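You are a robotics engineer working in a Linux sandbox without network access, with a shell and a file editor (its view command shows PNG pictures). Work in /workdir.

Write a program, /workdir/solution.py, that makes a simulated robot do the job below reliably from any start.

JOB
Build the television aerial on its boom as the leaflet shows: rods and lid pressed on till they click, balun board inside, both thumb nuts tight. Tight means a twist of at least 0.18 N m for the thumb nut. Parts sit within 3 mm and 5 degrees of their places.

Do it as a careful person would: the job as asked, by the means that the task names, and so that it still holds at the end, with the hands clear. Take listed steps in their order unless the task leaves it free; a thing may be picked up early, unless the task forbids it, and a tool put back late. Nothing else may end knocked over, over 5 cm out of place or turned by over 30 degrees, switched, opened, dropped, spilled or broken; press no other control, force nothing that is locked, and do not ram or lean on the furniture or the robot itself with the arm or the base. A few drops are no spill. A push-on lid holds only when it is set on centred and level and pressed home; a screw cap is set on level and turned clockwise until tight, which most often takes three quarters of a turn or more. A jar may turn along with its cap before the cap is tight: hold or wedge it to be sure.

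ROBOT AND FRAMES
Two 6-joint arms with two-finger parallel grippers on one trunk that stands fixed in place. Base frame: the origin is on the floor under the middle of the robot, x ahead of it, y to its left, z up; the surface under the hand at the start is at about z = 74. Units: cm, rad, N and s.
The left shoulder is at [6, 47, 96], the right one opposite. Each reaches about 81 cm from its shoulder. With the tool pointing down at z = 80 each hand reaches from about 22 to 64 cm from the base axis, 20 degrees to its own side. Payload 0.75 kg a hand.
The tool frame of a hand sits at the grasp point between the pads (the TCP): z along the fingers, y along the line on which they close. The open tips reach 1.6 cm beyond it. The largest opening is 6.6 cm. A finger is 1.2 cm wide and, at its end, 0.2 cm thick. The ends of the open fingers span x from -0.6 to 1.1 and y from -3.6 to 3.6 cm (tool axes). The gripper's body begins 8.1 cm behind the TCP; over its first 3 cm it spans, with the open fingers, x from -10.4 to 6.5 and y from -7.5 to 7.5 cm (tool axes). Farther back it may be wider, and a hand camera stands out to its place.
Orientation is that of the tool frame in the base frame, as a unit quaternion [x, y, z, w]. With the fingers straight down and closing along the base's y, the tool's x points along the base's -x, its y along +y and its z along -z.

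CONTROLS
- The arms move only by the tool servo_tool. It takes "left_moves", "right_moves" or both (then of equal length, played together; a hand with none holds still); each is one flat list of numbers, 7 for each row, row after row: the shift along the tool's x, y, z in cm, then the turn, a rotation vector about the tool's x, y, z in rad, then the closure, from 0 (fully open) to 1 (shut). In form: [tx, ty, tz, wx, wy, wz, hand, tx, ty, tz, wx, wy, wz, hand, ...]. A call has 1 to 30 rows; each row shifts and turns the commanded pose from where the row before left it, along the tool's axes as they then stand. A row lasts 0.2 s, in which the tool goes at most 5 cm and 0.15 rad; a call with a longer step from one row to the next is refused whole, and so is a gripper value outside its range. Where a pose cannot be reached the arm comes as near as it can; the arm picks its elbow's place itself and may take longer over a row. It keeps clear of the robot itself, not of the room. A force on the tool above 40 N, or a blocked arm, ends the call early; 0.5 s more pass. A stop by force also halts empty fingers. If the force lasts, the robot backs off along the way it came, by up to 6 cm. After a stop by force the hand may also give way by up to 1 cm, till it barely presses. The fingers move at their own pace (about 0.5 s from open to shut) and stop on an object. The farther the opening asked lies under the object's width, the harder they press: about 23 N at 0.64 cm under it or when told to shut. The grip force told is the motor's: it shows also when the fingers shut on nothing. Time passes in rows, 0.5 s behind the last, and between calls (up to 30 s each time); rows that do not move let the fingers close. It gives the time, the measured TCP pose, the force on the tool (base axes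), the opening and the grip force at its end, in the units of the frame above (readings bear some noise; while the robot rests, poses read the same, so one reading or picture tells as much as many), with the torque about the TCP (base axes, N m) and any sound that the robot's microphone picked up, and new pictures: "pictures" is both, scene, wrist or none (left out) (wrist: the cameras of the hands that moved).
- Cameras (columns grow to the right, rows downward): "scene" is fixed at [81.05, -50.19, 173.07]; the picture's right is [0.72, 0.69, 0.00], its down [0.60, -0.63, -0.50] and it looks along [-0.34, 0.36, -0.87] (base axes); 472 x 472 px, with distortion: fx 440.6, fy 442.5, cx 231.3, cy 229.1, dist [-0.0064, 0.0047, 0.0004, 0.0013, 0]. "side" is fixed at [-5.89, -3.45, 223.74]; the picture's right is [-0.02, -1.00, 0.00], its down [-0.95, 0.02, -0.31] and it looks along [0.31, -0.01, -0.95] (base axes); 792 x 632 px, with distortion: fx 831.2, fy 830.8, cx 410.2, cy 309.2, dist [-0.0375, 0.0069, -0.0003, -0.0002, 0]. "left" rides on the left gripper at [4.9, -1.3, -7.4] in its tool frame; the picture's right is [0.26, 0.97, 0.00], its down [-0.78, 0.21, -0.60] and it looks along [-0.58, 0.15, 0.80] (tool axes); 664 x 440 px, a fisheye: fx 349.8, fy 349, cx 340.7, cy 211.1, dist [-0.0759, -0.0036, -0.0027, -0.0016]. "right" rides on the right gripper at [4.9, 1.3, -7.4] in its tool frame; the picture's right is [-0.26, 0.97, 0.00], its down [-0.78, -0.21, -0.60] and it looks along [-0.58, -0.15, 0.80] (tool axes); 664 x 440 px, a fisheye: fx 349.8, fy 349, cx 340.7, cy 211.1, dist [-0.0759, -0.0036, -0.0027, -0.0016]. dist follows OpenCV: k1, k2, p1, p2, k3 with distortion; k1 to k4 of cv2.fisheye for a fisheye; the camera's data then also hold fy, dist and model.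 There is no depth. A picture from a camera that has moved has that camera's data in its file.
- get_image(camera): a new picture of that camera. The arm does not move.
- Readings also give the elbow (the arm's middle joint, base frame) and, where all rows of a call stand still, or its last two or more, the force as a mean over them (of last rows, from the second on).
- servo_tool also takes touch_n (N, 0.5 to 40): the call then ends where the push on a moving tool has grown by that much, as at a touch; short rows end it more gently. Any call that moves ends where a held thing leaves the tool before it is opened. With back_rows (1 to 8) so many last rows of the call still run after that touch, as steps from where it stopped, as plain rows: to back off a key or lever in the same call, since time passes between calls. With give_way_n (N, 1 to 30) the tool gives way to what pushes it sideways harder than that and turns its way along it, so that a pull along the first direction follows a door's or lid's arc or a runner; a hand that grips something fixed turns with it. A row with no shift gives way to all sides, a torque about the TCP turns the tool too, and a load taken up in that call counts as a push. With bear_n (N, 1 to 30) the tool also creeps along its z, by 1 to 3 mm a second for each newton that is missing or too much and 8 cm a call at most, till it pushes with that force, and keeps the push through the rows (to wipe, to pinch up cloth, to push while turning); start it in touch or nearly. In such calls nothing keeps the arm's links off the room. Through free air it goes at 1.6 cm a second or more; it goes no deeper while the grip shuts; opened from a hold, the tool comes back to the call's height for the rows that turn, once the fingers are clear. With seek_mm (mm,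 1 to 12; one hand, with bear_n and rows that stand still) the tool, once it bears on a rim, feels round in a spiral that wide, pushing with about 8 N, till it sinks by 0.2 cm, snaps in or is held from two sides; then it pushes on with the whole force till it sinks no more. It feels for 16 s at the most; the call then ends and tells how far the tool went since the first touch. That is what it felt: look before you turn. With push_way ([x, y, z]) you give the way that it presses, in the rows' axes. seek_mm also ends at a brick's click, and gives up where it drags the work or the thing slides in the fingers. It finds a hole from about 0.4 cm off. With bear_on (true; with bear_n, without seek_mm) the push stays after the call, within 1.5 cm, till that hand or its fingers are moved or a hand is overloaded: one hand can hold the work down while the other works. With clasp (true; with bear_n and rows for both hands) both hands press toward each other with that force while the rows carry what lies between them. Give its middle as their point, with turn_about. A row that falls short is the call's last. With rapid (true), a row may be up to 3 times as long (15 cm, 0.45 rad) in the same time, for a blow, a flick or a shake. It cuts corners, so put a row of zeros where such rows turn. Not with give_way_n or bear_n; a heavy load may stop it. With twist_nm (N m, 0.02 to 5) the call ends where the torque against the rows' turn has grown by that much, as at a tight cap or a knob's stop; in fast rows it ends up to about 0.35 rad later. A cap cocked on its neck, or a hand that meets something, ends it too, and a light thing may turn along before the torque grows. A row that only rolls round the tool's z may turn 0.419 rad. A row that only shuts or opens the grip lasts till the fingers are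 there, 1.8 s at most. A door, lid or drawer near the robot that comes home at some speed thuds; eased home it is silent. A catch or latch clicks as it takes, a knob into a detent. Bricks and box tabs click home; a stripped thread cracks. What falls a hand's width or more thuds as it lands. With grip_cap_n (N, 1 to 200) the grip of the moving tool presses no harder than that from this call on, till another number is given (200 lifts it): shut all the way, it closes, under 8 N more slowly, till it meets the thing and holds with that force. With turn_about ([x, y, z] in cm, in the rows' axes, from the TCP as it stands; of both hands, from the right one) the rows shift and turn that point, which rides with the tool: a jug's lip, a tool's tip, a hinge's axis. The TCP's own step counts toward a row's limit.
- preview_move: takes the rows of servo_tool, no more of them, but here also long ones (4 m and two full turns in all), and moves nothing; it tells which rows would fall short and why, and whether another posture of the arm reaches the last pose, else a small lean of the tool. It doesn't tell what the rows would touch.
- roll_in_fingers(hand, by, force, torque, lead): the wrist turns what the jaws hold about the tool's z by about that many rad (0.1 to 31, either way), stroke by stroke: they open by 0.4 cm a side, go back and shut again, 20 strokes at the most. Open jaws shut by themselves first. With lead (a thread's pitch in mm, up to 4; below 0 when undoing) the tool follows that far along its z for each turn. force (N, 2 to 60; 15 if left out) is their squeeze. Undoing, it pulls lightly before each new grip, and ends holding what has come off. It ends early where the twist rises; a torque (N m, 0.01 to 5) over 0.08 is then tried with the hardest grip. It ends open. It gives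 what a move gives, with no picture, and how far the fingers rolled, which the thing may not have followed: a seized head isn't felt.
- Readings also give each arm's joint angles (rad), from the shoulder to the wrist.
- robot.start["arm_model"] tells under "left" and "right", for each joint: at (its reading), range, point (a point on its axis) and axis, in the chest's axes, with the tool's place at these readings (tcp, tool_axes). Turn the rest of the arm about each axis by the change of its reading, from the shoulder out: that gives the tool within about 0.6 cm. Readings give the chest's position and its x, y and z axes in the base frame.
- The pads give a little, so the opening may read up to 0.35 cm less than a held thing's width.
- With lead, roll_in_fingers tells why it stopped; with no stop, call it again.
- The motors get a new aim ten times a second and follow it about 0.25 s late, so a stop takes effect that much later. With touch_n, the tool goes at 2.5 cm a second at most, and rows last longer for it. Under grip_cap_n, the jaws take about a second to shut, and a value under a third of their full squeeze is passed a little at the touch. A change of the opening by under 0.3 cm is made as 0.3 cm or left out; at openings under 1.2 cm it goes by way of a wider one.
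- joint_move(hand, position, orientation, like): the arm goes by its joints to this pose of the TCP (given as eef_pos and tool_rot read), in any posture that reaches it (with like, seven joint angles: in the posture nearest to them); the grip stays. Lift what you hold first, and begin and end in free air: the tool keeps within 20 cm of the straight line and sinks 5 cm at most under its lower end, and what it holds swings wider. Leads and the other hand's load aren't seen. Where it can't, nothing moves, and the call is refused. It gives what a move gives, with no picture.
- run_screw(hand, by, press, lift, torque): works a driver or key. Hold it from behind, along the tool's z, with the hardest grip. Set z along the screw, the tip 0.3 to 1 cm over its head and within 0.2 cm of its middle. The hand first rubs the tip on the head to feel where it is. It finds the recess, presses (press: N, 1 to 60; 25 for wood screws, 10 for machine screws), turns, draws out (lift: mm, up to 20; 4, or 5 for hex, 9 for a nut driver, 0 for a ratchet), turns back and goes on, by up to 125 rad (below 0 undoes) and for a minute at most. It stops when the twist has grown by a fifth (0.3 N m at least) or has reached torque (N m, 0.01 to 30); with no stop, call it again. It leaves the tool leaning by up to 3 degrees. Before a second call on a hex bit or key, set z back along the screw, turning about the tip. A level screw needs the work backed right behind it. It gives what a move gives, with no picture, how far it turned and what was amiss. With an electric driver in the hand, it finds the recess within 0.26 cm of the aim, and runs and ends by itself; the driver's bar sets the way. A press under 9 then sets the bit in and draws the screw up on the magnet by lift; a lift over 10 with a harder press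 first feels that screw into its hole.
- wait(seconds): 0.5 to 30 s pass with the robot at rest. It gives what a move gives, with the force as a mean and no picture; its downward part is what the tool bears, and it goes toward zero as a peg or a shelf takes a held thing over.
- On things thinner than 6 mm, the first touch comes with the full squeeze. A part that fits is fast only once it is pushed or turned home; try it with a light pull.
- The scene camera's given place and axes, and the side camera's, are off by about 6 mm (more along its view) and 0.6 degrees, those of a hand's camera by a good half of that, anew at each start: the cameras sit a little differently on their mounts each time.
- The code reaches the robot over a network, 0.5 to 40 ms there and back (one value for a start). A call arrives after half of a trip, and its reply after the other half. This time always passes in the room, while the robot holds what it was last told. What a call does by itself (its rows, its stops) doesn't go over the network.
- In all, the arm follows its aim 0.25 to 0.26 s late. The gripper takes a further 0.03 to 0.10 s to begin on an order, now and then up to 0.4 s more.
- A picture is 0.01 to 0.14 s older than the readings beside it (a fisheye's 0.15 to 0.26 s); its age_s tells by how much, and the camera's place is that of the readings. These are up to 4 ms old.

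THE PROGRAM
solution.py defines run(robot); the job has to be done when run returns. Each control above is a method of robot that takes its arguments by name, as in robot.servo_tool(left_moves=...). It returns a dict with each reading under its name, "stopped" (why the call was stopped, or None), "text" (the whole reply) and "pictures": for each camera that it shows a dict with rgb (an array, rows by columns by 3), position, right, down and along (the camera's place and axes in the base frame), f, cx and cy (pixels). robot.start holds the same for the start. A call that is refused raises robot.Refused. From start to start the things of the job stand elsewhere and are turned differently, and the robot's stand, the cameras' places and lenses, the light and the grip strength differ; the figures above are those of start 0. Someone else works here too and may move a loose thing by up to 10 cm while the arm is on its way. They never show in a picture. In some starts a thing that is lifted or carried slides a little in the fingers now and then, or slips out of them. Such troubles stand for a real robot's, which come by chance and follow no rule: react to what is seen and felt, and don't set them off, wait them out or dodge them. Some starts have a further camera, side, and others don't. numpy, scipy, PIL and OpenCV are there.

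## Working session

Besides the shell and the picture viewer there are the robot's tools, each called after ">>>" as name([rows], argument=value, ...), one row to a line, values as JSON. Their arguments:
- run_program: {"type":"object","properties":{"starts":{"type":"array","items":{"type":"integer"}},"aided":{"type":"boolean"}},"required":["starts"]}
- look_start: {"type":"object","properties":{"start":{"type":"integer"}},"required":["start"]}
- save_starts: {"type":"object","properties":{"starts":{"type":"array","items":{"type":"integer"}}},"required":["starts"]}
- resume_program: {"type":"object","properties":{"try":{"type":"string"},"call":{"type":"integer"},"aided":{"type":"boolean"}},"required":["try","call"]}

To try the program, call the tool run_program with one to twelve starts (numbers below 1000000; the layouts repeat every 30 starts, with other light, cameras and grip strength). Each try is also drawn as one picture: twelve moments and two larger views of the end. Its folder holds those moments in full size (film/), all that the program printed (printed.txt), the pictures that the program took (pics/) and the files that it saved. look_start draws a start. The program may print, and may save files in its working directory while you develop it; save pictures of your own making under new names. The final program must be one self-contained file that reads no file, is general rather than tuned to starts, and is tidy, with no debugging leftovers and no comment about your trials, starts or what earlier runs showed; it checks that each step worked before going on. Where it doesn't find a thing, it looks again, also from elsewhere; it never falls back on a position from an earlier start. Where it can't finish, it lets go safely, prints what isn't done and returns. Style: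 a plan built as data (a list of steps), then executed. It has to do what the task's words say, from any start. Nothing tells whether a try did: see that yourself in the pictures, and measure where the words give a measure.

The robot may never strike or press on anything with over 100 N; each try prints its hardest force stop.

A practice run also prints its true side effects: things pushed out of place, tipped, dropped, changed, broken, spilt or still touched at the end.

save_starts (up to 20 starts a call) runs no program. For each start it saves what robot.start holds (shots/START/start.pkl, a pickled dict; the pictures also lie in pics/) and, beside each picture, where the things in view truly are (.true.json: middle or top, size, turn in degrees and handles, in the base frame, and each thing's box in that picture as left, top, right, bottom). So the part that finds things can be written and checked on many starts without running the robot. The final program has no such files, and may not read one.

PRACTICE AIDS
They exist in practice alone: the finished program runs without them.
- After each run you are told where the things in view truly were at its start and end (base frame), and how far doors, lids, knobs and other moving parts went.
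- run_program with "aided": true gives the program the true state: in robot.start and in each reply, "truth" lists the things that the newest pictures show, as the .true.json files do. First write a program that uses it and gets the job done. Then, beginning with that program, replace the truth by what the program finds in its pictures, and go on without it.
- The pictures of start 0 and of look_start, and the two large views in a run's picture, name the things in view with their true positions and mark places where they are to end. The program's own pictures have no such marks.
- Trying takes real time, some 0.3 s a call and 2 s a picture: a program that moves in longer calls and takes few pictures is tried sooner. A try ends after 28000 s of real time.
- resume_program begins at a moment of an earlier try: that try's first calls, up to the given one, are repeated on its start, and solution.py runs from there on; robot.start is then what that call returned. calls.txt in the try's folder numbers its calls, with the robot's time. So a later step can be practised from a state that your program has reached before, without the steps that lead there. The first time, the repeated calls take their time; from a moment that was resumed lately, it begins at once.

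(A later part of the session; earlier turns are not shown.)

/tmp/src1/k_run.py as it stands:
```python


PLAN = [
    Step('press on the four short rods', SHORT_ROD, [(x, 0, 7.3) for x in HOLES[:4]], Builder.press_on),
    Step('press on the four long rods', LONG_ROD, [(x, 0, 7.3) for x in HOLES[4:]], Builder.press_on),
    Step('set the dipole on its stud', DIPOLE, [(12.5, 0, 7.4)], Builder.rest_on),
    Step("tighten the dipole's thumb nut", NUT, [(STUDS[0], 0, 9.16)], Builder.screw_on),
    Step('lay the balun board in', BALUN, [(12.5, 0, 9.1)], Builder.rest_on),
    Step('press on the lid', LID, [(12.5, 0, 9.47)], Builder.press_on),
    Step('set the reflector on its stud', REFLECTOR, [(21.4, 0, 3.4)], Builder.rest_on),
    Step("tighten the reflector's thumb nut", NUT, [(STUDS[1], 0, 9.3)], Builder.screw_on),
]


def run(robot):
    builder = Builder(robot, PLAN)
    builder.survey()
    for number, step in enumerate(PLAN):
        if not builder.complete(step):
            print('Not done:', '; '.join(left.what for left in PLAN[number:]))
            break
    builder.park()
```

```bash
cd /workdir && cat src/j_work.py src/k_run.py
```

```text
# ------------------------------------------------------------------- the work

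Step = namedtuple('Step', 'what kind seats fasten')
TIGHT, NUT_MOST_TURN, NUT_GRIP_HEIGHT, NUT_OPENING = 0.18, 56, 3.9, 3.3


class Builder:
    """Carries out the steps of a plan: looks, plans the carries, does the first one, and looks again."""

    def __init__(self, robot, plan):
        self.robot, self.plan = robot, plan
        self.arms = [Arm(robot, side) for side in ('left', 'right')]
        self.wanted = {kind: sum(len(step.seats) for step in plan if step.kind is kind) for kind in KINDS}
        self.bench, self.active, self.shunned = None, None, []
        self.held, self.hold, self.taken_at = None, None, None

    # Moving

    def park_pose(self, arm):
        return shifted(DOWN, [30, -arm.sign * 47, 105])

    def travel(self, arm, T, opening=None, space=None, first=()):
        """Takes the tool to T by a free route, which may begin with given postures; the other arm keeps away."""
        if self.active not in (None, arm):
            self.park()
        self.active = arm
        space, end = space or self.bench.space(self.held), arm.joints_for(T)
        load = self.held and (self.held.kind.shape, self.hold)
        width = round(float(arm.width if opening is None else max(opening, 0)), 1)
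        if np.isnan(end).any():
            raise Setback('out of reach')
        route = space.route(arm, first[-1] if len(first) else arm.q, end, width, load)
        if route is None:
            raise Setback('no free way')
        if not len(first):
            arm.regain_step()
        if opening is not None:
            arm.closure = 1 - opening / OPENING
        if not arm.follow(list(first) + route, functools.partial(space.speeds, arm, width, load)):
            raise Setback('stopped on the way')

    def park(self):
        if self.active:
            self.travel(self.active, self.park_pose(self.active))
            self.active = None

    # Finding the parts

    def survey(self):
        """Finds the board, learns each arm's errors from pictures of it, and finds the parts in the same pictures."""
        self.bench, views = Bench(self.robot.start['pictures']['scene']), []
        for arm in self.arms[::-1]:
            self.travel(arm, self.park_pose(arm), OPENING, self.bench.sky)
            self.active = None
        for camera in ('scene', 'side'):
            if self.bench.certainty < 1 and camera in self.robot.start['pictures']:
                other = Bench(self.robot.get_image(camera=camera)['pictures'][camera])
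                self.bench = max(self.bench, other, key=lambda bench: bench.certainty)
        for arm in self.arms:
            own = []
            for aside, ahead, heading, distance in SURVEY:
                T = self.bench.vantage(arm, carry(self.bench.board, [arm.sign * aside, ahead, 0]), heading, distance)
                if T is not None:
                    self.travel(arm, T, OPENING, self.bench.sky)
                    own.append(self.bench.picture(arm))
            self.bench.calibrate(arm, own)
            views += own
            self.travel(arm, self.park_pose(arm), OPENING, self.bench.sky)
            self.active = None
        self.seek_missing(views, self.bench.take_stock(views, self.missing()))

    def missing(self):
        short = {kind: n - sum(p.kind is kind for p in self.bench.parts) for kind, n in self.wanted.items()}
        return {kind: n for kind, n in short.items() if n > 0}

    def seek_missing(self, views, hints, most=16):
        """Looks for parts that are unaccounted for: at the hinted places first, then wherever least has been seen."""
        bench = self.bench
        spots = np.array([(x, y, 0) for x in np.arange(-52, 53, 2) for y in np.arange(-21, 26, 2)], float)
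        for shape, T in bench.fixtures:
            spots = spots[shape.depths(carry(inv(T) @ bench.board, spots + 0.5 * Z)).min(1) > 0.5]
        nearness = np.exp(-(norm(spots[:, None] - spots) / 8) ** 2)
        worth = 0.1 + 0.3 ** bench.sightings(views, spots)
        for _ in range(most):
            if not self.missing():
                return
            for rank, hint in enumerate(hints):
                worth += 10 / (1 + rank) * np.exp(-(norm(carry(bench.board, spots) - hint) / 7) ** 2)
            spot = spots[(nearness @ worth).argmax()]
            target, fresh = carry(bench.board, spot), []
            arm = min(self.arms, key=lambda a: norm(a.shoulder - target))
            for heading in (-20, 100):
                T = bench.vantage(arm, target, heading, 29)
                if T is not None:
                    self.travel(arm, T, OPENING, bench.sky if bench.sky.clearance(hand_solid(OPENING), arm.tool) > 1 else None)
                    fresh.append(bench.look(arm))
            worth *= 0.3 ** bench.sightings(fresh, spots) * np.where(norm(spots - spot) < 6, 0.3, 1)
            hints = []
            if fresh:
                bench.take_stock(fresh, self.missing(), np.clip(spot[:2] + [[-20], [20]], *WORK_AREA))

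    def clear_doubts(self):
        doubted = [p for p in self.bench.parts if p.doubted]
        self.bench.parts = [p for p in self.bench.parts if not p.doubted]
        self.seek_missing([], [p.T[:3, 3] for p in doubted])

    # Taking and setting down

    def pick(self, part, hop):
        arm, grasp, bench = hop.arm, hop.grasp, self.bench
        space, around, planned = bench.space(), bench.space(part), swung(part.T, grasp) @ grasp.T
        back = planned @ pose(-4.5 * Z)
        if not space.free(arm, arm.joints_for(back[None]), 0.6, grasp.opening):
            back = back @ pose(2 * Z)
        self.shunned.append((arm, planned))
        self.travel(arm, back, grasp.opening)
        if not bench.place_exactly(part, bench.look(arm)):
            self.shunned.pop()
            raise Setback(f'the {part.kind.name} is not where it lay')
        T = swung(part.T, grasp) @ grasp.T
        far, turned = gap(planned, T)
        if far > 1.5 or turned > 12 * DEG or not around.free(arm, arm.joints_for(T[None]), 0.05, grasp.opening):
            raise Setback(f'the {part.kind.name} lies differently')
        short = T @ pose(-2.0 * Z)
        if arm.line(short, 2) and arm.settle(short, 0.15, 2) and arm.line(T) and arm.settle(T):
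            if grasp.skew:
                arm.set_opening(0, grip_cap_n=6)
            arm.set_opening(0, grip_cap_n=200)
            if abs(arm.width - grasp.width + 0.1) < 0.35:
                self.held, self.taken_at = part, T
                self.hold = inv(grasp.T @ exp6(log6(inv(T) @ arm.tool) * [1, 0, 1, 0, 1, 0]))
                self.shunned.pop()
                return
        self.let_go(arm, grasp.opening)
        raise Setback(f'missed the {part.kind.name}')

    def carry_over(self, arm, target, offset):
        """Lifts the held part and brings it near the target; looks at how it is held and where the hand truly is."""
        part, space = self.held, self.bench.space(self.held)
        way = space.way_out(arm, arm.tool, round(float(arm.width), 1), (part.kind.shape, self.hold))
        lift = arm.joints_for(shifted(arm.tool, np.outer([1, 2], Z if way is None else way)))
        self.travel(arm, shifted(target @ inv(self.hold), offset), first=lift[~np.isnan(lift[:, 0])] if arm.in_step else ())
        return self.check_hold(arm)

    def check_hold(self, arm):
        """Looks at the held part; False where it seems to be there but cannot be made out."""
        part = self.held
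        if arm.width < 0.3:
            raise Setback(f'the {part.kind.name} has slipped out')
        view = self.bench.picture(arm)
        find = self.bench.find_hold(arm, view, part.kind, self.hold)
        self.hold = find.T if find else self.hold
        part.T = arm.tool @ self.hold
        self.bench.look(arm, view, part)
        return bool(find)

    def let_go(self, arm, opening):
        """Opens the fingers and draws them back."""
        arm.set_opening(opening)
        self.held = None
        arm.line(arm.tool @ pose(-2.5 * Z), 1.5)

    def aim(self, arm, target, opening):
        """The tool's pose that puts the held part, as it is held now, at the target."""
        T = target @ inv(self.hold)
        if not self.bench.space(self.held).free(arm, arm.joints_for(T[None]), 0, opening):
            raise Setback(f'the {self.held.kind.name} has slid too far in the fingers')
        return T

    def set_down(self, part, hop):
        arm, space = hop.arm, self.bench.space(part)
        way = space.way_out(arm, hop.target @ hop.grasp.T, hop.grasp.width, (part.kind.shape, self.hold))
        offset = 2 * (Z if way is None else way)
        self.carry_over(arm, hop.target, offset)
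        T = self.aim(arm, hop.target, hop.grasp.opening)
        if gap(arm.tool, shifted(T, offset))[1] > 4 * DEG:
            arm.line(shifted(T, offset))
        if not (arm.line(raised(T, 0.05)) and arm.settle(T, 0.15, 2)):
            raise Setback(f'could not set the {part.kind.name} down')
        part.T = shifted(hop.target, ((arm.tool @ self.hold)[:3, 3] - hop.target[:3, 3]) * [1, 1, 0])
        part.vetted = False
        self.let_go(arm, hop.grasp.opening)

    def move(self, part, hop):
        self.pick(part, hop)
        self.set_down(part, hop)

    def empty_hand(self, plainly):
        """After a setback: sets down what the hand holds, if need be back where it was taken, or notes that it is lost."""
        arm, part = self.active, self.held
        if arm.width > 0.3 and not plainly:
            self.check_hold(arm)
            width, space = round(float(arm.width) + 0.1, 1), self.bench.space(part)
            source = End(part.T, None, (arm, Grasp(inv(self.hold), width, min(width + 1.2, OPENING), 0, None)))
            goals = [End(T, space) for step in self.plan if step.kind is part.kind for T in self.open_seats(step)]
            chain = plan_hops(self.arms, part.kind, [source], goals, space) or plan_harder(self.arms, part.kind, [source], [], space)
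            if chain:
                return self.set_down(part, chain.hops[0])
        if arm.width > 0.3:
            self.travel(arm, raised(self.taken_at, 3))
            sunk = BOARD_TOP - carry(self.taken_at @ self.hold, part.kind.shape.corners)[:, 2].min()
            arm.line(raised(self.taken_at, np.clip(sunk, 0.2, 1.5)), 0.8)
        part.T, part.doubted = arm.tool @ self.hold, True
        self.let_go(arm, min(max(arm.width, 2) + 1.2, OPENING))

    # Fitting

    def height(self, arm, seat):
        return (arm.tool @ self.hold)[2, 3] - seat[2, 3]

    def pass_gate(self, arm, T, seat, gate):
        """Lines the held part up just above where it may catch, and lets it down past there, feeling round if it does."""
        above, below = raised(T, gate + 0.3), raised(T, gate - 0.55)
        if not (arm.line(above) and arm.settle(above, 0.06, 5)):
            return False
        print('above', mm(log6(inv(seat) @ arm.tool @ self.hold)))
        arm.line(below, 0.4)
        print('below', mm(log6(inv(seat) @ arm.tool @ self.hold)), arm.force)
        for radius in (0.1, 0.2):
            if self.height(arm, seat) > gate - 0.3:
                circle = carry(turn(Z, np.arange(9) * np.pi / 4), radius * X)
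                arm.follow(arm.joints_for(shifted(below, np.vstack([circle, 0 * X]))), 0.8 * radius)
                print('felt', mm(log6(inv(seat) @ arm.tool @ self.hold)), arm.force)
        return self.height(arm, seat) < gate - 0.3

    def lower(self, arm, seat, gates):
        """Lets the held part down past these heights over its seat; where it catches, looks again and tries anew."""
        for attempt in range(3):
            if attempt and not self.check_hold(arm):
                break
            T = self.aim(arm, seat, round(float(arm.width) + 0.6, 1))
            if all(self.pass_gate(arm, T, seat, gate) for gate in gates):
                return T
            self.back_off(arm, seat)
        raise Setback(f'the {self.held.kind.name} does not go on')

    def back_off(self, arm, seat):
        arm.line(raised(arm.tool, self.held.kind.gates[0] + 1 - self.height(arm, seat)), 0.8)

    def lean_on(self, arm, T, seat, force):
        arm.press(raised(T, self.height(arm, seat) - 0.1), force, self.hold[:3, 3])
        print('press', force, mm(log6(inv(seat) @ arm.tool @ self.hold)), arm.reply[arm.side + '_mean force'])

    def press_on(self, arm, seat):
        """Presses the part on till it clicks."""
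        arm.clicked = False
        T = self.lower(arm, seat, self.held.kind.gates)
        arm.line(raised(T, 0.1), 0.5)
        for force in (6, 14, 20, 27, 34):
            self.lean_on(arm, T, seat, force)
            if arm.clicked:
                return arm.press(arm.tool, 0, self.hold[:3, 3])
        self.back_off(arm, seat)
        raise Setback(f'the {self.held.kind.name} does not click')

    def rest_on(self, arm, seat):
        """Lets the part down till its seat bears it."""
        T = self.lower(arm, seat, self.held.kind.gates)
        arm.line(raised(T, 0.05), 0.5)
        self.lean_on(arm, T, seat, 2)
        if self.height(arm, seat) > 0.3:
            self.back_off(arm, seat)
            raise Setback(f'the {self.held.kind.name} does not go home')

    def screw_on(self, arm, seat):
        """Starts the nut on its stud, and turns it down stroke by stroke till it is tight."""
        grip = frame(carry(seat, NUT_GRIP_HEIGHT * Z), (seat @ inv(self.hold))[:3, 1], -Z)
        back, forth = self.bench.space(self.held).sweep(arm, grip, NUT_OPENING)
        print('sweep', back, forth)
        turns = [seat @ turn(Z, -a) for a in (np.clip(forth - 1.2, back, 0), min(forth, 1.2))]
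        self.lower(arm, turns[0], NUT.gates)
        for S in turns:
            self.lean_on(arm, S @ inv(self.hold), seat, 2)
        begin, idle = grip @ turn(Z, back), [0.08]
        for _ in range(3):
            if not self.spin_down(arm, begin, forth - back, idle):
                break
            if self.tighten(arm, begin, forth - back, np.median(idle)):
                return
        self.back_off(arm, seat)
        raise Setback('the thumb nut does not get tight')

    @staticmethod
    def regrip(arm, begin, centre):
        """Lets go of the nut, rolls back to where a stroke begins, and takes it anew."""
        arm.set_opening(NUT_OPENING)
        arm.regain_step()
        arm.roll(arm.sign * (arm.joints_for(begin)[5] - arm.command[5]))
        if centre:
            arm.settle(begin, 0.08, 4)
        arm.set_opening(0)

    def spin_down(self, arm, begin, stroke, idle):
        """Turns the nut till it meets its seat, and notes the twist that the joint reads while it runs free."""
        for turned in np.arange(0, NUT_MOST_TURN, max(stroke, 0.5)):
            self.regrip(arm, begin, not turned)
            if not arm.roll(stroke, 0.4 if turned + stroke < 27 else 0.2, twist_nm=0.1):
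                print('stroke stop', turned, arm.twist, np.round(idle, 2), arm.reply['stopped'])
                return True
            idle.append(arm.twist)
        return False

    def tighten(self, arm, begin, stroke, idle):
        """Turns on in small steps till the twist is well over the mark, or the fingers slip with enough of it."""
        self.regrip(arm, begin, True)
        twists = []
        for _ in range(min(16, int(stroke / 0.05))):
            arm.roll(0.05)
            twists.append(arm.twist - idle)
            if sum(twists[-2:]) / 2 > TIGHT + 0.11:
                break
        print('twists', idle, np.round(twists, 2), arm.width)
        return sum(twists[-3:]) / 3 > TIGHT + 0.03

    def fit_on(self, part, hop, fasten):
        """Takes the part, fastens it on its seat, and checks that it has stayed there."""
        arm, seat, name = hop.arm, hop.target, part.kind.name
        self.pick(part, hop)
        self.shunned.append((arm, seat @ hop.grasp.T))
        if not self.carry_over(arm, seat, (part.kind.gates[0] + 1) * Z):
            raise Setback(f'cannot make out how the {name} is held')
        fasten(self, arm, seat)
        part.T = seat
        self.let_go(arm, min(hop.grasp.width + 0.8, OPENING))
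        find = self.bench.find_on_seat(part, self.bench.look(arm, held=part), seat)
        print('FITTED', mm(log6(inv(seat) @ find.T)), find[1:])
        if find.fill < 0.3:
            part.doubted = True
            raise Setback(f'the {name} has not stayed in its place')
        far, turned = gap(seat @ pose(part.kind.shape.centre), find.T @ pose(part.kind.shape.centre))
        if fasten is Builder.rest_on and convincing(find) and (far > 0.35 or turned > 5 * DEG):
            part.T = find.T
            raise Setback(f'the {name} sits askew')
        part.fitted = True
        self.shunned.pop()

    # Steps

    def seats(self, step):
        return [self.bench.board @ pose(seat) for seat in step.seats]

    def open_seats(self, step):
        return [T for T in self.seats(step)
                if not any(p.fitted and p.kind is step.kind and gap(p.T, T)[0] < 1 for p in self.bench.parts)]

    def early_hop(self, part):
        """A carry that the part needs now, because the aerial would stand in the way by the time of its turn; or None."""
        bench, kind = self.bench, part.kind
        last = max(k for k, step in enumerate(self.plan) if step.kind is kind)
        built = [(step.kind.shape, T) for step in self.plan[:last] for T in self.seats(step)]
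        seats = self.open_seats(self.plan[last])
        goals = [End(T, Space(bench.board, bench.fixtures + built)) for T in seats]
        built += [(kind.shape, T) for T in self.seats(self.plan[last]) if len(seats) > 1]
        gone = [p for p in bench.loose() if p.kind not in [step.kind for step in self.plan[last + 1:]]]
        then = bench.space(part, *gone, more=built)
        late = plan_hops(self.arms, kind, [End(part.T, then)], goals, then)
        if late and late.cost < 11.5 * len(late.hops) + 3:
            return None
        early = plan_harder(self.arms, kind, [End(part.T, bench.space(part))], goals, bench.space(part, more=built), self.shunned)
        return early.hops[0] if early and len(early.hops) > 1 and (not late or early.cost < late.cost - 3) else None

    def look_ahead(self):
        """Moves the loose parts that would get out of reach to where they can be had later."""
        def distance(part):
            return abs(carry(inv(self.bench.board), part.T[:3, 3])[1])

        for part in sorted(self.bench.loose(), key=distance, reverse=True):
            if not part.vetted:
                hop = self.early_hop(part)
                if hop:
                    self.move(part, hop)
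                part.vetted = True

    def best_chain(self, step, *ignored):
        bench, loose = self.bench, self.bench.loose(step.kind)
        space = bench.space(*ignored)
        return loose and (plan_hops if ignored else plan_harder)(
            self.arms, step.kind, [End(p.T, bench.space(p, *ignored)) for p in loose],
            [End(T, space) for T in self.open_seats(step)], space, self.shunned)

    def make_room(self, step):
        """Moves aside a part that keeps the hands from the step's parts or seats."""
        bench = self.bench
        spots = np.array([T[:3, 3] for T in [p.T for p in bench.loose(step.kind)] + self.open_seats(step)])
        others = [p for p in bench.loose() if p.kind is not step.kind]
        for part in sorted(others, key=lambda p: norm(carry(p.T, p.kind.shape.cloud)[:, None] - spots).min())[:4]:
            if self.best_chain(step, part):
                aside = plan_harder(self.arms, part.kind, [End(part.T, bench.space(part))], [], bench.space(), self.shunned)
                if aside:
                    return self.move(part, aside.hops[0])
        raise Setback(f'no way to bring a {step.kind.name} to its place')

    def advance(self, step):
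        """Does the first carry of the best chain that brings one more of the step's parts to its seat."""
        chain = self.best_chain(step)
        if not chain:
            return self.make_room(step)
        part, hop = self.bench.loose(step.kind)[chain.first], chain.hops[0]
        if len(chain.hops) > 1:
            self.move(part, hop)
            part.vetted = True
        else:
            self.fit_on(part, hop, step.fasten)

    def complete(self, step):
        """Works at a step till all its seats are filled, or till too many setbacks have come without a gain."""
        setbacks, stuck = Counter(), 0
        while (left := len(self.open_seats(step))) and setbacks[left] < 8:
            try:
                if self.held:
                    stuck += 1
                    self.empty_hand(plainly=stuck > 2)
                stuck = 0
                self.clear_doubts()
                self.look_ahead()
                self.advance(step)
            except Setback as setback:
                print(f'{step.what}: {setback}')
                setbacks[left] += 1
        return not left

    def withdraw(self):
        """Lets go of whatever is held, and takes the hands clear."""
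        for last_resort in (False, True):
            try:
                if self.held and last_resort:
                    self.active.line(raised(self.active.tool, BOARD_TOP + 3 - self.active.tool[2, 3]), 0.5, touch_n=10)
                    self.let_go(self.active, OPENING)
                elif self.held:
                    self.empty_hand(plainly=True)
                return self.park()
            except Setback as setback:
                print(f'withdrawing: {setback}')
        self.active.line(raised(self.active.tool, 12))


PLAN = [
    Step('press on the four short rods', SHORT_ROD, [(x, 0, 7.4) for x in HOLES[:4]], Builder.press_on),
    Step('press on the four long rods', LONG_ROD, [(x, 0, 7.4) for x in HOLES[4:]], Builder.press_on),
    Step('set the dipole on its stud', DIPOLE, [(12.5, 0, 7.5)], Builder.rest_on),
    Step("tighten the dipole's thumb nut", NUT, [(STUDS[0], 0, 9.3)], Builder.screw_on),
    Step('lay the balun board in', BALUN, [(12.5, 0, 9.25)], Builder.rest_on),
    Step('press on the lid', LID, [(12.5, 0, 9.6)], Builder.press_on),
    Step('set the reflector on its stud', REFLECTOR, [(21.4, 0, 3.4)], Builder.rest_on),
    Step("tighten the reflector's thumb nut", NUT, [(STUDS[1], 0, 9.3)], Builder.screw_on),
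]


def run(robot):
    builder = Builder(robot, PLAN)
    builder.survey()
    for number, step in enumerate(PLAN):
        if not builder.complete(step):
            print('Not done:', '; '.join(left.what for left in PLAN[number:]))
            break
    builder.withdraw()
```

```bash
cd /workdir && cat dev/harness.py dev/lib.py dev/main.py dev/multi.py dev/tr.py dev/sub.py dev/top.py dev/dry.py dev/dr.sh dev/replay.py
```

```text
# ---- development harness
import pickle, time, io, os, traceback
np.set_printoptions(suppress=True, linewidth=200, precision=2)
class Rec:
    """robot proxy that logs every call"""
    def __init__(s, robot):
        s._r = robot; s.start = robot.start; s.Refused = robot.Refused; s.log = [dict(call='start', args={}, r=robot.start, notes=[])]; s.offset = 0; s.states = {}; s.limit = 2200
    def __getattr__(s, name):
        f = getattr(s._r, name)
        def g(**kw):
            if s.log[-1]['r'].get('t', 0) > s.limit: raise SystemExit('time cap')
            t = time.time(); r = f(**kw); s.log.append(dict(call=name, args=kw, r=r, notes=[], real=time.time() - t)); return r
        return g
    @property
    def n(s): return s.offset + len(s.log) - 1
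    def note(s, **kw): s.log[-1]['notes'].append(kw)
    def say(s, *a): s.note(say=' '.join(str(x) for x in a))
    def save(s):
        L = []
        for e in s.log:
            r = dict(e['r']); 
            if r.get('pictures'): r['pictures'] = {k: dict(p, rgb=cv2.imencode('.png', p['rgb'])[1]) for k, p in r['pictures'].items()}
            L.append(dict(e, r=r))
        pickle.dump(L, open('log.pkl', 'wb')); pickle.dump(s.states, open('states.pkl', 'wb'))
        with open('trace.txt', 'w') as f:
            for i, e in enumerate(s.log):
                r = e['r']
                if r.get('stopped'): f.write('%d %.0f STOP %s\n' % (i + s.offset, r.get('t', 0), r['stopped']))
                for k in r:
                    if 'sound' in k or 'hear' in k: f.write('%d %.0f SOUND %s %s\n' % (i + s.offset, r.get('t', 0), k, r[k]))
                for n in e['notes']:
                    if 'say' in n: f.write('%d %.0f %s\n' % (i + s.offset, r.get('t', 0), n['say']))
REC = None
KIND = {k.name: k for k in KINDS}
def snapshot(b):
    return pickle.loads(pickle.dumps(dict(arms=[{k: v for k, v in a.__dict__.items() if k not in ('robot', 'reply')} for a in b.arms], board=b.bench.board, leaflet=b.bench.fixtures[1][1],
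        parts=[dict(p.__dict__, kind=p.kind.name) for p in b.bench.parts], active=b.active and b.arms.index(b.active),
        held=b.held and b.bench.parts.index(b.held), hold=b.hold, taken_at=b.taken_at)))
def make_bench(board, leaflet=None):
    b = Bench.__new__(Bench); leaflet = board @ pose([0, 22, -.8]) if leaflet is None else leaflet
    b.board, b.parts, b.certainty, b.fixtures, b.sky = board, [], 1, [(BOOM, board), (LEAFLET, leaflet)], Space(raised(board, 12.5), [(LEAFLET, raised(leaflet, 8))])
    return b
def restore(robot, s):
    b = Builder.__new__(Builder); b.robot, b.plan, b.shunned = robot, PLAN, []
    b.wanted = {kind: sum(len(step.seats) for step in PLAN if step.kind is kind) for kind in KINDS}
    b.arms = []
    for d in s['arms']:
        a = Arm.__new__(Arm); a.__dict__.update(pickle.loads(pickle.dumps(d))); a.robot, a.reply = robot, getattr(robot, 'start', None); b.arms.append(a)
    b.bench = make_bench(s['board'], s.get('leaflet'))
    for d in s['parts']:
        p = Part(KIND[d['kind']], d['T']); p.__dict__.update(dict(d, kind=p.kind)); b.bench.parts.append(p)
    b.active = None if s['active'] is None else b.arms[s['active']]
    b.held = None if s['held'] is None else b.bench.parts[s['held']]; b.hold = s['hold']; b.taken_at = s.get('taken_at')
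    return b
def hook(cls, name, before=None, after=None):
    static = isinstance(cls.__dict__[name], staticmethod); f = getattr(cls, name)
    def g(*a, **kw):
        c = before(*a, **kw) if before and REC else None
        r = f(*a, **kw)
        if after and REC: after(r, c, *a, **kw)
        return r
    setattr(cls, name, staticmethod(g) if static else g)
def mm(d): return '[%s|%s]' % (' '.join('%.1f' % (10 * x) for x in d[:3]), ' '.join('%.1f' % (x / DEG) for x in d[3:]))
def lean(T): return int(angle(T[:3, 2], -Z) / DEG)
def keep(b, **kw): REC.states[REC.n] = dict(snapshot(b), **kw)
def _pick(b, part, hop): REC.say('PICK', part.kind.name, hop.arm.side, 'at', part.T[:2, 3].round(), 'lean', lean(part.T @ hop.grasp.T), lean(hop.target @ hop.grasp.T), 'w', hop.grasp.width, 'to', hop.target[:3, 3].round())
def _reg(r, c, bench, arm, view, others=(), seed=0):
    if others: REC.note(view=arm.side, camera=view.camera, things=[(p.kind.name, p.T) for p in bench.parts], board=bench.board, leaflet=bench.fixtures[1][1], seat=arm.seat, q=view.q); d = log6(inv(c) @ view.camera); (norm(d[:3]) > .3 or norm(d[3:]) > .6 * DEG) and REC.say('  reg', int(r), mm(d))
def _exact(r, c, bench, part, view):
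    f = refine(part.kind, part.T, [view], bench.board, bench.things(part)); REC.note(part=(part.kind.name, part.T)); REC.say('  exact', r, mm(log6(inv(c) @ part.T)), 'sup %.2f fill %.2f n %d' % (f.support, f.fill, f.edges))
def _hold(r, c, bench, arm, view, kind, hold):
    REC.note(hold=(kind.name, hold if r is None else r.T), hold0=hold); REC.say('  hold', None if r is None else mm(log6(inv(pose(FINGERTIP)) @ r.T @ inv(hold) @ pose(FINGERTIP))) + ' sup %.2f fill %.2f n %d' % (r.support, r.fill, r.edges), 'w', arm.width)
def _settle(r, c, arm, T, *a, **k): REC.note(settle=(REC.n - c, log6(inv(T) @ arm.tool)))
hook(Builder, 'pick', _pick); hook(Builder, 'advance', lambda b, step: keep(b, at='advance'))
hook(Builder, 'check_hold', lambda b, arm: keep(b, at='hold'))
hook(Bench, 'register', lambda bench, arm, view, *a, **k: arm.camera_at(view.q), _reg)
hook(Bench, 'place_exactly', lambda bench, part, view: part.T, _exact); hook(Bench, 'find_hold', None, _hold)
hook(Arm, 'settle', lambda *a, **k: REC.n, _settle)
hook(Bench, 'take_stock', None, lambda r, c, bench, *a, **k: REC.say('stock', len(bench.parts)))
hook(Bench, 'calibrate', None, lambda r, c, bench, arm, views: REC.say('calibrated', arm.side, int(r), len(views), arm.error[:3], arm.error[ZEROS] / DEG))
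_print = print
def print(*a):
    REC.say(*a) if REC else _print(*a)
def harness(robot, main, resume=None):
    global REC
    REC = Rec(robot)
    try:
        if resume:
            REC.offset = resume[1]; main(restore(REC, pickle.load(open('/workdir/runs/%s/states.pkl' % resume[0], 'rb'))[resume[1]]))
        else: main(REC)
    except BaseException: REC.say(traceback.format_exc()); _print(traceback.format_exc()[-600:])
    finally: REC.save()
import sys,glob,json; sys.path.append('/workdir')
for _f in sorted(glob.glob(__import__('os').environ.get('SRC','/workdir/src')+'/*.py'))+['/workdir/dev/harness.py']: exec(compile(open(_f).read(),_f,'exec'))
from mont import mont
def loadlog(run):
    L=pickle.load(open((glob.glob('/workdir/runs/%s/log.pkl'%run) or glob.glob('/workdir/runs/%s*/log.pkl'%run))[0],'rb'))
    for e in L:
        for p in (e['r'].get('pictures') or {}).values():
            if p['rgb'].ndim<3: p['rgb']=cv2.imdecode(p['rgb'],1)
    return L
def loadstart(k): return pickle.load(open('/workdir/shots/%d/start.pkl'%k,'rb'))
def truth(k):
    T={}
    for c in('scene','side','left','right'):
        for t in json.load(open('/workdir/shots/%d/pics/000_%s.true.json'%(k%30,c)))['things']: T[json.dumps({a:b for a,b in t.items() if 'box' not in a},sort_keys=True)]=t
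    return list(T.values())
def big(rgb,s=2,g=0.75): return cv2.resize((255*(rgb[:,:,::-1]/255.)**g).astype(np.uint8),None,fx=s,fy=s,interpolation=cv2.INTER_CUBIC)
def dots(im,uv,s,col=(0,255,0),r=6):
    for u in (np.asarray(uv)+0.5)*s-0.5:
        if np.abs(u).max()<5000: cv2.circle(im,(int(round(u[0]*8)),int(round(u[1]*8))),r,col,-1,cv2.LINE_AA,3)
    return im
def commands(L):
    """per entry: side, q before, q after, command before, command after, rows"""
    K={s:Kinematics(L[0]['r'],s) for s in('left','right')}; C={s:K[s].read_pose(L[0]['r']) for s in K}; Q={s:K[s].inverse(C[s]) for s in K}; out=[]
    for i,e in enumerate(L):
        for s in K:
            c0=K[s].inverse(C[s]); n=0
            if e['call']=='joint_move' and e['args']['hand']==s: C[s]=pose(e['args']['position'],Rotation.from_quat(e['args']['orientation']).as_matrix()); n=-1
            elif s+'_moves' in e['args']:
                for r in np.reshape(e['args'][s+'_moves'],(-1,7)): C[s]=C[s]@exp6(r[:6]); n+=1
            if n:
                q=K[s].inverse(K[s].read_pose(e['r'])); out.append(dict(i=i,side=s,q0=Q[s],q=q,c0=c0,c=K[s].inverse(C[s]),n=n,F=e['r'][s+'_ft_force'],M=e['r'][s+'_wrist_torque'],K=K[s])); Q[s]=q
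    return out
def logviews(L):
    out=[]
    for p,e in zip(L,L[1:]):
        for n in e['notes']:
            if 'view' in n:
                s=n['view']; v=View(e['r']['pictures'][s]); v.side=s; v.width=p['r'][s+'_width']; v.reply=p['r']; v.wild=n.get('wild'); out.append(v)
    return out
def overlay(v,things,s=1.0,g=0.7,col=(0,255,0),im=None,camera=None):
    if im is None: im=big(v.rgb,s,g)
    cam=Belief(v.camera if camera is None else camera); S=[Sight(v,cam,sh,Belief(T)) for sh,T in things]
    for x in S: dots(im,edge_points(x,S)[3],s,col)
    return im
def shown(e,s=1.0,g=0.75,crop=None,things=True):
    """overlay of what the program believed in a logged picture"""
    N={}
    for n in e['notes']: N.update(n)
    side=N.get('view') or list(e['r']['pictures'])[0]; v=View(e['r']['pictures'][side]); im=big(v.rgb,s,g)
    if 'camera' in N and things:
        th=[(BOARD,N['board']),(BOOM,N['board'])]+[(KIND[k].shape,T) for k,T in N['things'] if not('hold' in N and norm(T[:3,3]-N['camera'][:3,3])<14 and k==N['hold'][0] and T[2,3]>76.3)]
        overlay(v,th,s,im=im,camera=N['camera'])
        if 'part' in N: overlay(v,[(KIND[N['part'][0]].shape,N['part'][1])],s,col=(0,255,255),im=im,camera=N['camera'])
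        if 'hold' in N: overlay(v,[(KIND[N['hold'][0]].shape,N['hold'][1])],s,col=(255,0,255),im=im,camera=N['seat'])
    if crop: im=im[int(crop[1]*s):int(crop[3]*s),int(crop[0]*s):int(crop[2]*s)]
    return im
_run = run
def run(robot): harness(robot, _run)
# multi.py RUN:call,call RUN:call ... [s=scale] [c=cols] [raw] [crop=x0,y0,x1,y1]
exec(open('/workdir/dev/lib.py').read())
O=dict(a.split('=') for a in sys.argv[1:] if '=' in a); ims=[]
for a in sys.argv[1:]:
    if ':' not in a: continue
    run,calls=a.split(':'); L=loadlog(run); off=int(O.get('off',0))
    for i in map(int,calls.split(',')):
        im=shown(L[i-off],float(O.get('s',1)),crop='crop' in O and list(map(int,O['crop'].split(','))),things='raw' not in sys.argv).copy(); cv2.putText(im,'%s %d'%(run,i),(5,20),0,0.5,(255,255,255),2); ims.append(im)
mont(ims,'/workdir/pics/m.png',int(O.get('c',2)))
# tr.py RUN [from] [to] [-q]: compact trace
import sys,re,glob
a=[x for x in sys.argv[1:] if x!='-q']; lo=int(a[1]) if len(a)>1 else 0; hi=int(a[2]) if len(a)>2 else 10**6; last=''
for f in sorted(glob.glob('/workdir/runs/%s/trace.txt'%a[0]) or glob.glob('/workdir/runs/%s*/trace.txt'%a[0])):
    print('==',f.split('/')[-2])
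    for l in open(f):
        l=re.sub(r'np.float64\((-?\d+\.\d{0,2})\d*\)',r'\1',l.rstrip()).replace('-0.0','0').replace('0.0 ','0 '); w=l.split()
        if w and w[0].isdigit() and not lo<=int(w[0])<=hi: continue
        if len(w)>2 and w[2]=='stock' and w[2:]==last: continue
        last=w[2:]
        if '-q' in sys.argv and len(w)>2 and (w[2] in('PICK','above','below','press','reg','calibrated','SOUND','FITTED','stroke') and ':' not in l or w[2] in('exact','hold') and w[3] not in('False','None')): continue
        print(l[:260])
def sub(f,*pairs):
    f='/workdir/'+(f if '/' in f else 'src/'+f); s=open(f).read()
    for a,b in zip(pairs[::2],pairs[1::2]):
        assert a in s,(f,a); s=s.replace(a,b)
    open(f,'w').write(s)
def between(f,a,b,new):
    f='/workdir/'+(f if '/' in f else 'src/'+f); s=open(f).read(); i=s.index(a); j=s.index(b,i) if b else len(s)
    open(f,'w').write(s[:i]+new+s[j:])

def edit(p,*pairs):
    p=__import__('glob').glob('/workdir/src/%s_*.py'%p)[0] if len(p)==1 else p
    s=open(p).read()
    for a,b in pairs:
        if isinstance(a,tuple):
            i=s.index(a[0]); j=s.index(a[1],i) if a[1] else len(s); s=s[:i]+b+s[j:]
        else:
            assert s.count(a)==1,(p,a,s.count(a)); s=s.replace(a,b)
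    open(p,'w').write(s)
# top view of a snapshot: top.py /tmp/stuckK.pkl ...
__name__='x'; exec(open('/workdir/dev/plantest.py').read())
COL={'short rod':(0,140,255),'long rod':(0,0,0),'thumb nut':(0,0,255),'lid':(0,220,220),'balun board':(0,160,0),'dipole':(130,130,130),'reflector':(90,0,90)}
def top(s,S=8):
    im=np.full((60*S,120*S,3),255,np.uint8); px=lambda p:np.stack([(60-p[...,1])*S,(78-p[...,0])*S],-1).astype(np.int32)
    def draw(shape,T,col):
        for pc in shape.pieces: cv2.fillConvexPoly(im,cv2.convexHull(px(carry(T,pc.corners))),col)
    draw(BOARD,s['board'],(255,220,200)); draw(BOOM,s['board'],(190,190,190))
    for i,p in enumerate(s['parts']):
        draw(KIND[p['kind']].shape,p['T'],COL[p['kind']])
        if not p['fitted']: cv2.putText(im,'%d %s'%(i,'U' if p['T'][2,2]>.7 else 'D' if p['T'][2,2]<-.7 else 'S'),tuple(px(p['T'][:3,3])+10),0,.5,(200,0,0),1)
    for y in(47,-47):
        for r in(59.9,): cv2.circle(im,tuple(px(np.array([6,y]))),int(r*S),(0,200,0),1)
    return im
if 'top.py' in sys.argv[0]: cv2.imwrite('/workdir/pics/m.png',np.vstack([top(pickle.load(open(f,'rb'))) for f in sys.argv[1:]]))
# dry run: kinematic robot, true layout, perfect perception
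__name__='x'; exec(open('/workdir/dev/plantest.py').read())
class Robot:
    class Refused(Exception): pass
    def __init__(s,k):
        s.start=loadstart(k); s.r=dict(s.start); s.K={h:Kinematics(s.start,h) for h in('left','right')}; s.T={h:s.K[h].read_pose(s.start) for h in s.K}; s.t=0; s.w={h:6.6 for h in s.K}
    def rep(s):
        r=dict(s.r,t=s.t,heard='snap',**{h+'_mean force':[0,0,0] for h in s.T})
        for h in s.T:
            q=s.K[h].inverse(s.T[h]); q=q+SAG*s.K[h].loads(q); T=s.K[h].forward(q); r[h+'_width']=s.w[h]
            r[h+'_eef_pos']=T[:3,3].tolist(); r[h+'_tool_rot']=Rotation.from_matrix(T[:3,:3]).as_quat().tolist(); r[h+'_joint angles']=np.insert(q,2,0).tolist()
        return r
    def servo_tool(s,**kw):
        for h in s.T:
            if h+'_moves' in kw:
                R=np.reshape(kw[h+'_moves'],(-1,7)); assert 0<len(R)<=30 and np.isfinite(R).all(); s.t+=0.2*len(R)+0.5
                for r in R: assert np.linalg.norm(r[:3])<=5 and (np.linalg.norm(r[3:6])<=0.15 or norm(r[:5])==0) and 0<=r[6]<=1,r; s.T[h]=s.T[h]@exp6(r[:6])
                s.w[h]=max(6.6*(1-r[6]),W[0] if r[6]==1 else 0)
        s.n=getattr(s,'n',0)+(abs(R[:,5].sum()) if 'twist_nm' in kw else 0); r=s.rep()
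        if s.n>40: s.n=0; r['stopped']='twist'
        for h in s.T: r[h+'_wrist_torque']=[0,0,.4 if len(R)==1 else .07]
        return r
    def joint_move(s,hand,position,orientation,like=None): s.T[hand]=pose(position,Rotation.from_quat(orientation).as_matrix()); s.t+=.7; return s.rep()
    def roll_in_fingers(s,**kw): return s.rep()
    def get_image(s,camera): return dict(pictures={camera:s.start['pictures'][camera]})
refine=lambda kind,T,*a,**k:Find(T,1,1,1); H=[]; FRICTION=FRICTION*0; W=[0]
hook(Builder,'pick'); _p=Builder.pick
def pick(b,part,hop): H.append(part.kind.name[0]+hop.arm.side[0].upper()+'%d%d'%(lean(part.T@hop.grasp.T)/10+.5,lean(hop.target@hop.grasp.T)/10+.5)+('m' if hop.grasp.width<1 else '')+('s%d'%round(hop.grasp.skew/DEG) if hop.grasp.skew else '')+('*' if hop.target[2,3]>78 else '')); W[0]=hop.grasp.width; _p(b,part,hop)
Builder.pick=pick
_mr=Builder.make_room
def mr(b,step): pickle.dump(snapshot(b),open('/tmp/stuck%d.pkl'%k,'wb')); H.append('ROOM'); return _mr(b,step)
Builder.make_room=mr
Bench.calibrate=lambda *a:0; Bench.picture=staticmethod(lambda arm:arm.stand_still()); Bench.look=lambda s,arm,view=None,held=None:view or arm.stand_still(); Bench.sightings=lambda s,v,spots:0*spots[:,0]; Bench.place_exactly=lambda *a:True; Bench.find_hold=staticmethod(lambda arm,view,kind,hold:Find(hold,1,1,1)); Bench.find_on_seat=lambda s,part,view,seat:Find(seat,1,100,1)
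_fb,_fl=find_board,find_leaflet
for k in map(int,sys.argv[1:]):
    B,P=layout(k); B0=_fb(View(loadstart(k)['pictures']['scene']))[0]; find_board=lambda v:(B,1); find_leaflet=lambda v,b:(B@inv(B0)@_fl(v,B0)[0],1)
    def stock(s,*a): s.parts=[Part(p[0],p[1]) for p in P]; return []
    Bench.take_stock=stock; r=Robot(k); t=time.time(); out=[]; print=lambda *a:out.append(' '.join(map(str,a))) if isinstance(a[0],str) and a[0] not in('seen','above','down','below','press','FITTED','at','rolled','felt','stroke stop','twists','sweep') else 0
    run(r); _print(k,'sim %.0f cpu %.0f'%(r.t,time.time()-t),len(H),' '.join(H),[o[:90] for o in out[:3]+out[3:][-1:]],flush=True); H.clear()
export OMP_NUM_THREADS=1; cd /workdir; echo "$@" | tr ' ' '\n' | xargs -P 2 -n 1 python3 dev/dry.py 2>&1 | sort -n
# replay.py [hold|exact] RUN... : redo logged in-hand and lying fits with the present code
exec(open('/workdir/dev/lib.py').read())
def notes(e):
    N = {}
    for n in e['notes']: N.update(n)
    return N
def cases(run):
    L = loadlog(run); last = {}; board = None
    for i, e in enumerate(L):
        N = notes(e); P = e['r'].get('pictures') or {}
        if 'camera' in N: last[N['view']] = N
        if not ('hold0' in N or 'part' in N): continue
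        s = list(P)[0]; v = View(P[s]); v.opening = e['r'][s + '_width']
        class R: start = L[0]['r']
        arm = Arm(R, s); arm.take(e['r']); v.q = arm.q; arm.error[SEAT] = log6(inv(arm.mount) @ last[s]['seat'])
        bench = make_bench(last[s]['board'], last[s].get('leaflet')); bench.parts = [Part(KIND[k], T) for k, T in last[s]['things']]
        v.camera = N['camera'] if 'camera' in N else v.camera
        if 'hold0' not in N: Bench.mask_fingers(arm, v)
        v.discount(bench.board); arm.camera_at = lambda q, c=v.camera: c
        yield i, N, v, arm, bench, ' '.join(n['say'] for n in e['notes'] if 'say' in n)
if __name__ == '__main__':
    ims = []
    for run in sys.argv[2:]:
        n = 0; t = time.time()
        for i, N, v, arm, bench, said in cases(run):
            if 'hold0' in N and sys.argv[1] == 'hold':
                kind = KIND[N['hold'][0]]; f = bench.find_hold(arm, v, kind, N['hold0']); n += 1
                d = None if f is None else log6(inv(pose(FINGERTIP)) @ f.T @ inv(N['hold'][1]) @ pose(FINGERTIP))
                if f is None or 'None' in said or norm(d[:3]) > .05 or norm(d[3:]) > 1.2 * DEG or merit(f) < 1.4:
                    print(run, i, kind.name, 'None' if f is None else mm(d) + ' sup %.2f fill %.2f' % (f.support, f.fill), '| was', said[-50:])
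                    im = overlay(v, [(kind.shape, N['hold0'] if f is None else f.T)], 1, camera=arm.seat, col=(255, 0, 255))[:330, 100:580].copy(); cv2.putText(im, '%s %d' % (run, i), (5, 20), 0, .5, (255, 255, 255), 2); ims.append(im)
            if 'part' in N and sys.argv[1] == 'exact':
                kind = KIND[N['part'][0]]; part = min(bench.loose(kind), key=lambda p: gap(p.T, N['part'][1])[0]); ok = bench.place_exactly(part, v); n += 1
                d = log6(inv(N['part'][1]) @ part.T); f = refine(kind, part.T, [v], bench.board, bench.things(part))
                if not ok or 'False' in said or norm(d[:3]) > .1 or norm(d[3:]) > 2 * DEG and kind is not NUT or merit(f) < 1.35:
                    print(run, i, kind.name, ok, mm(d), 'sup %.2f fill %.2f' % (f.support, f.fill), '| was', said[-70:])
                    im = overlay(v, [(kind.shape, part.T)], 1, col=(0, 255, 255))[:330, 100:580].copy(); cv2.putText(im, '%s %d' % (run, i), (5, 20), 0, .5, (255, 255, 255), 2); ims.append(im)
        print(run, n, 'cases %.0f s' % (time.time() - t))
    if ims: mont(ims[:16], '/workdir/pics/m.png', 4)
```

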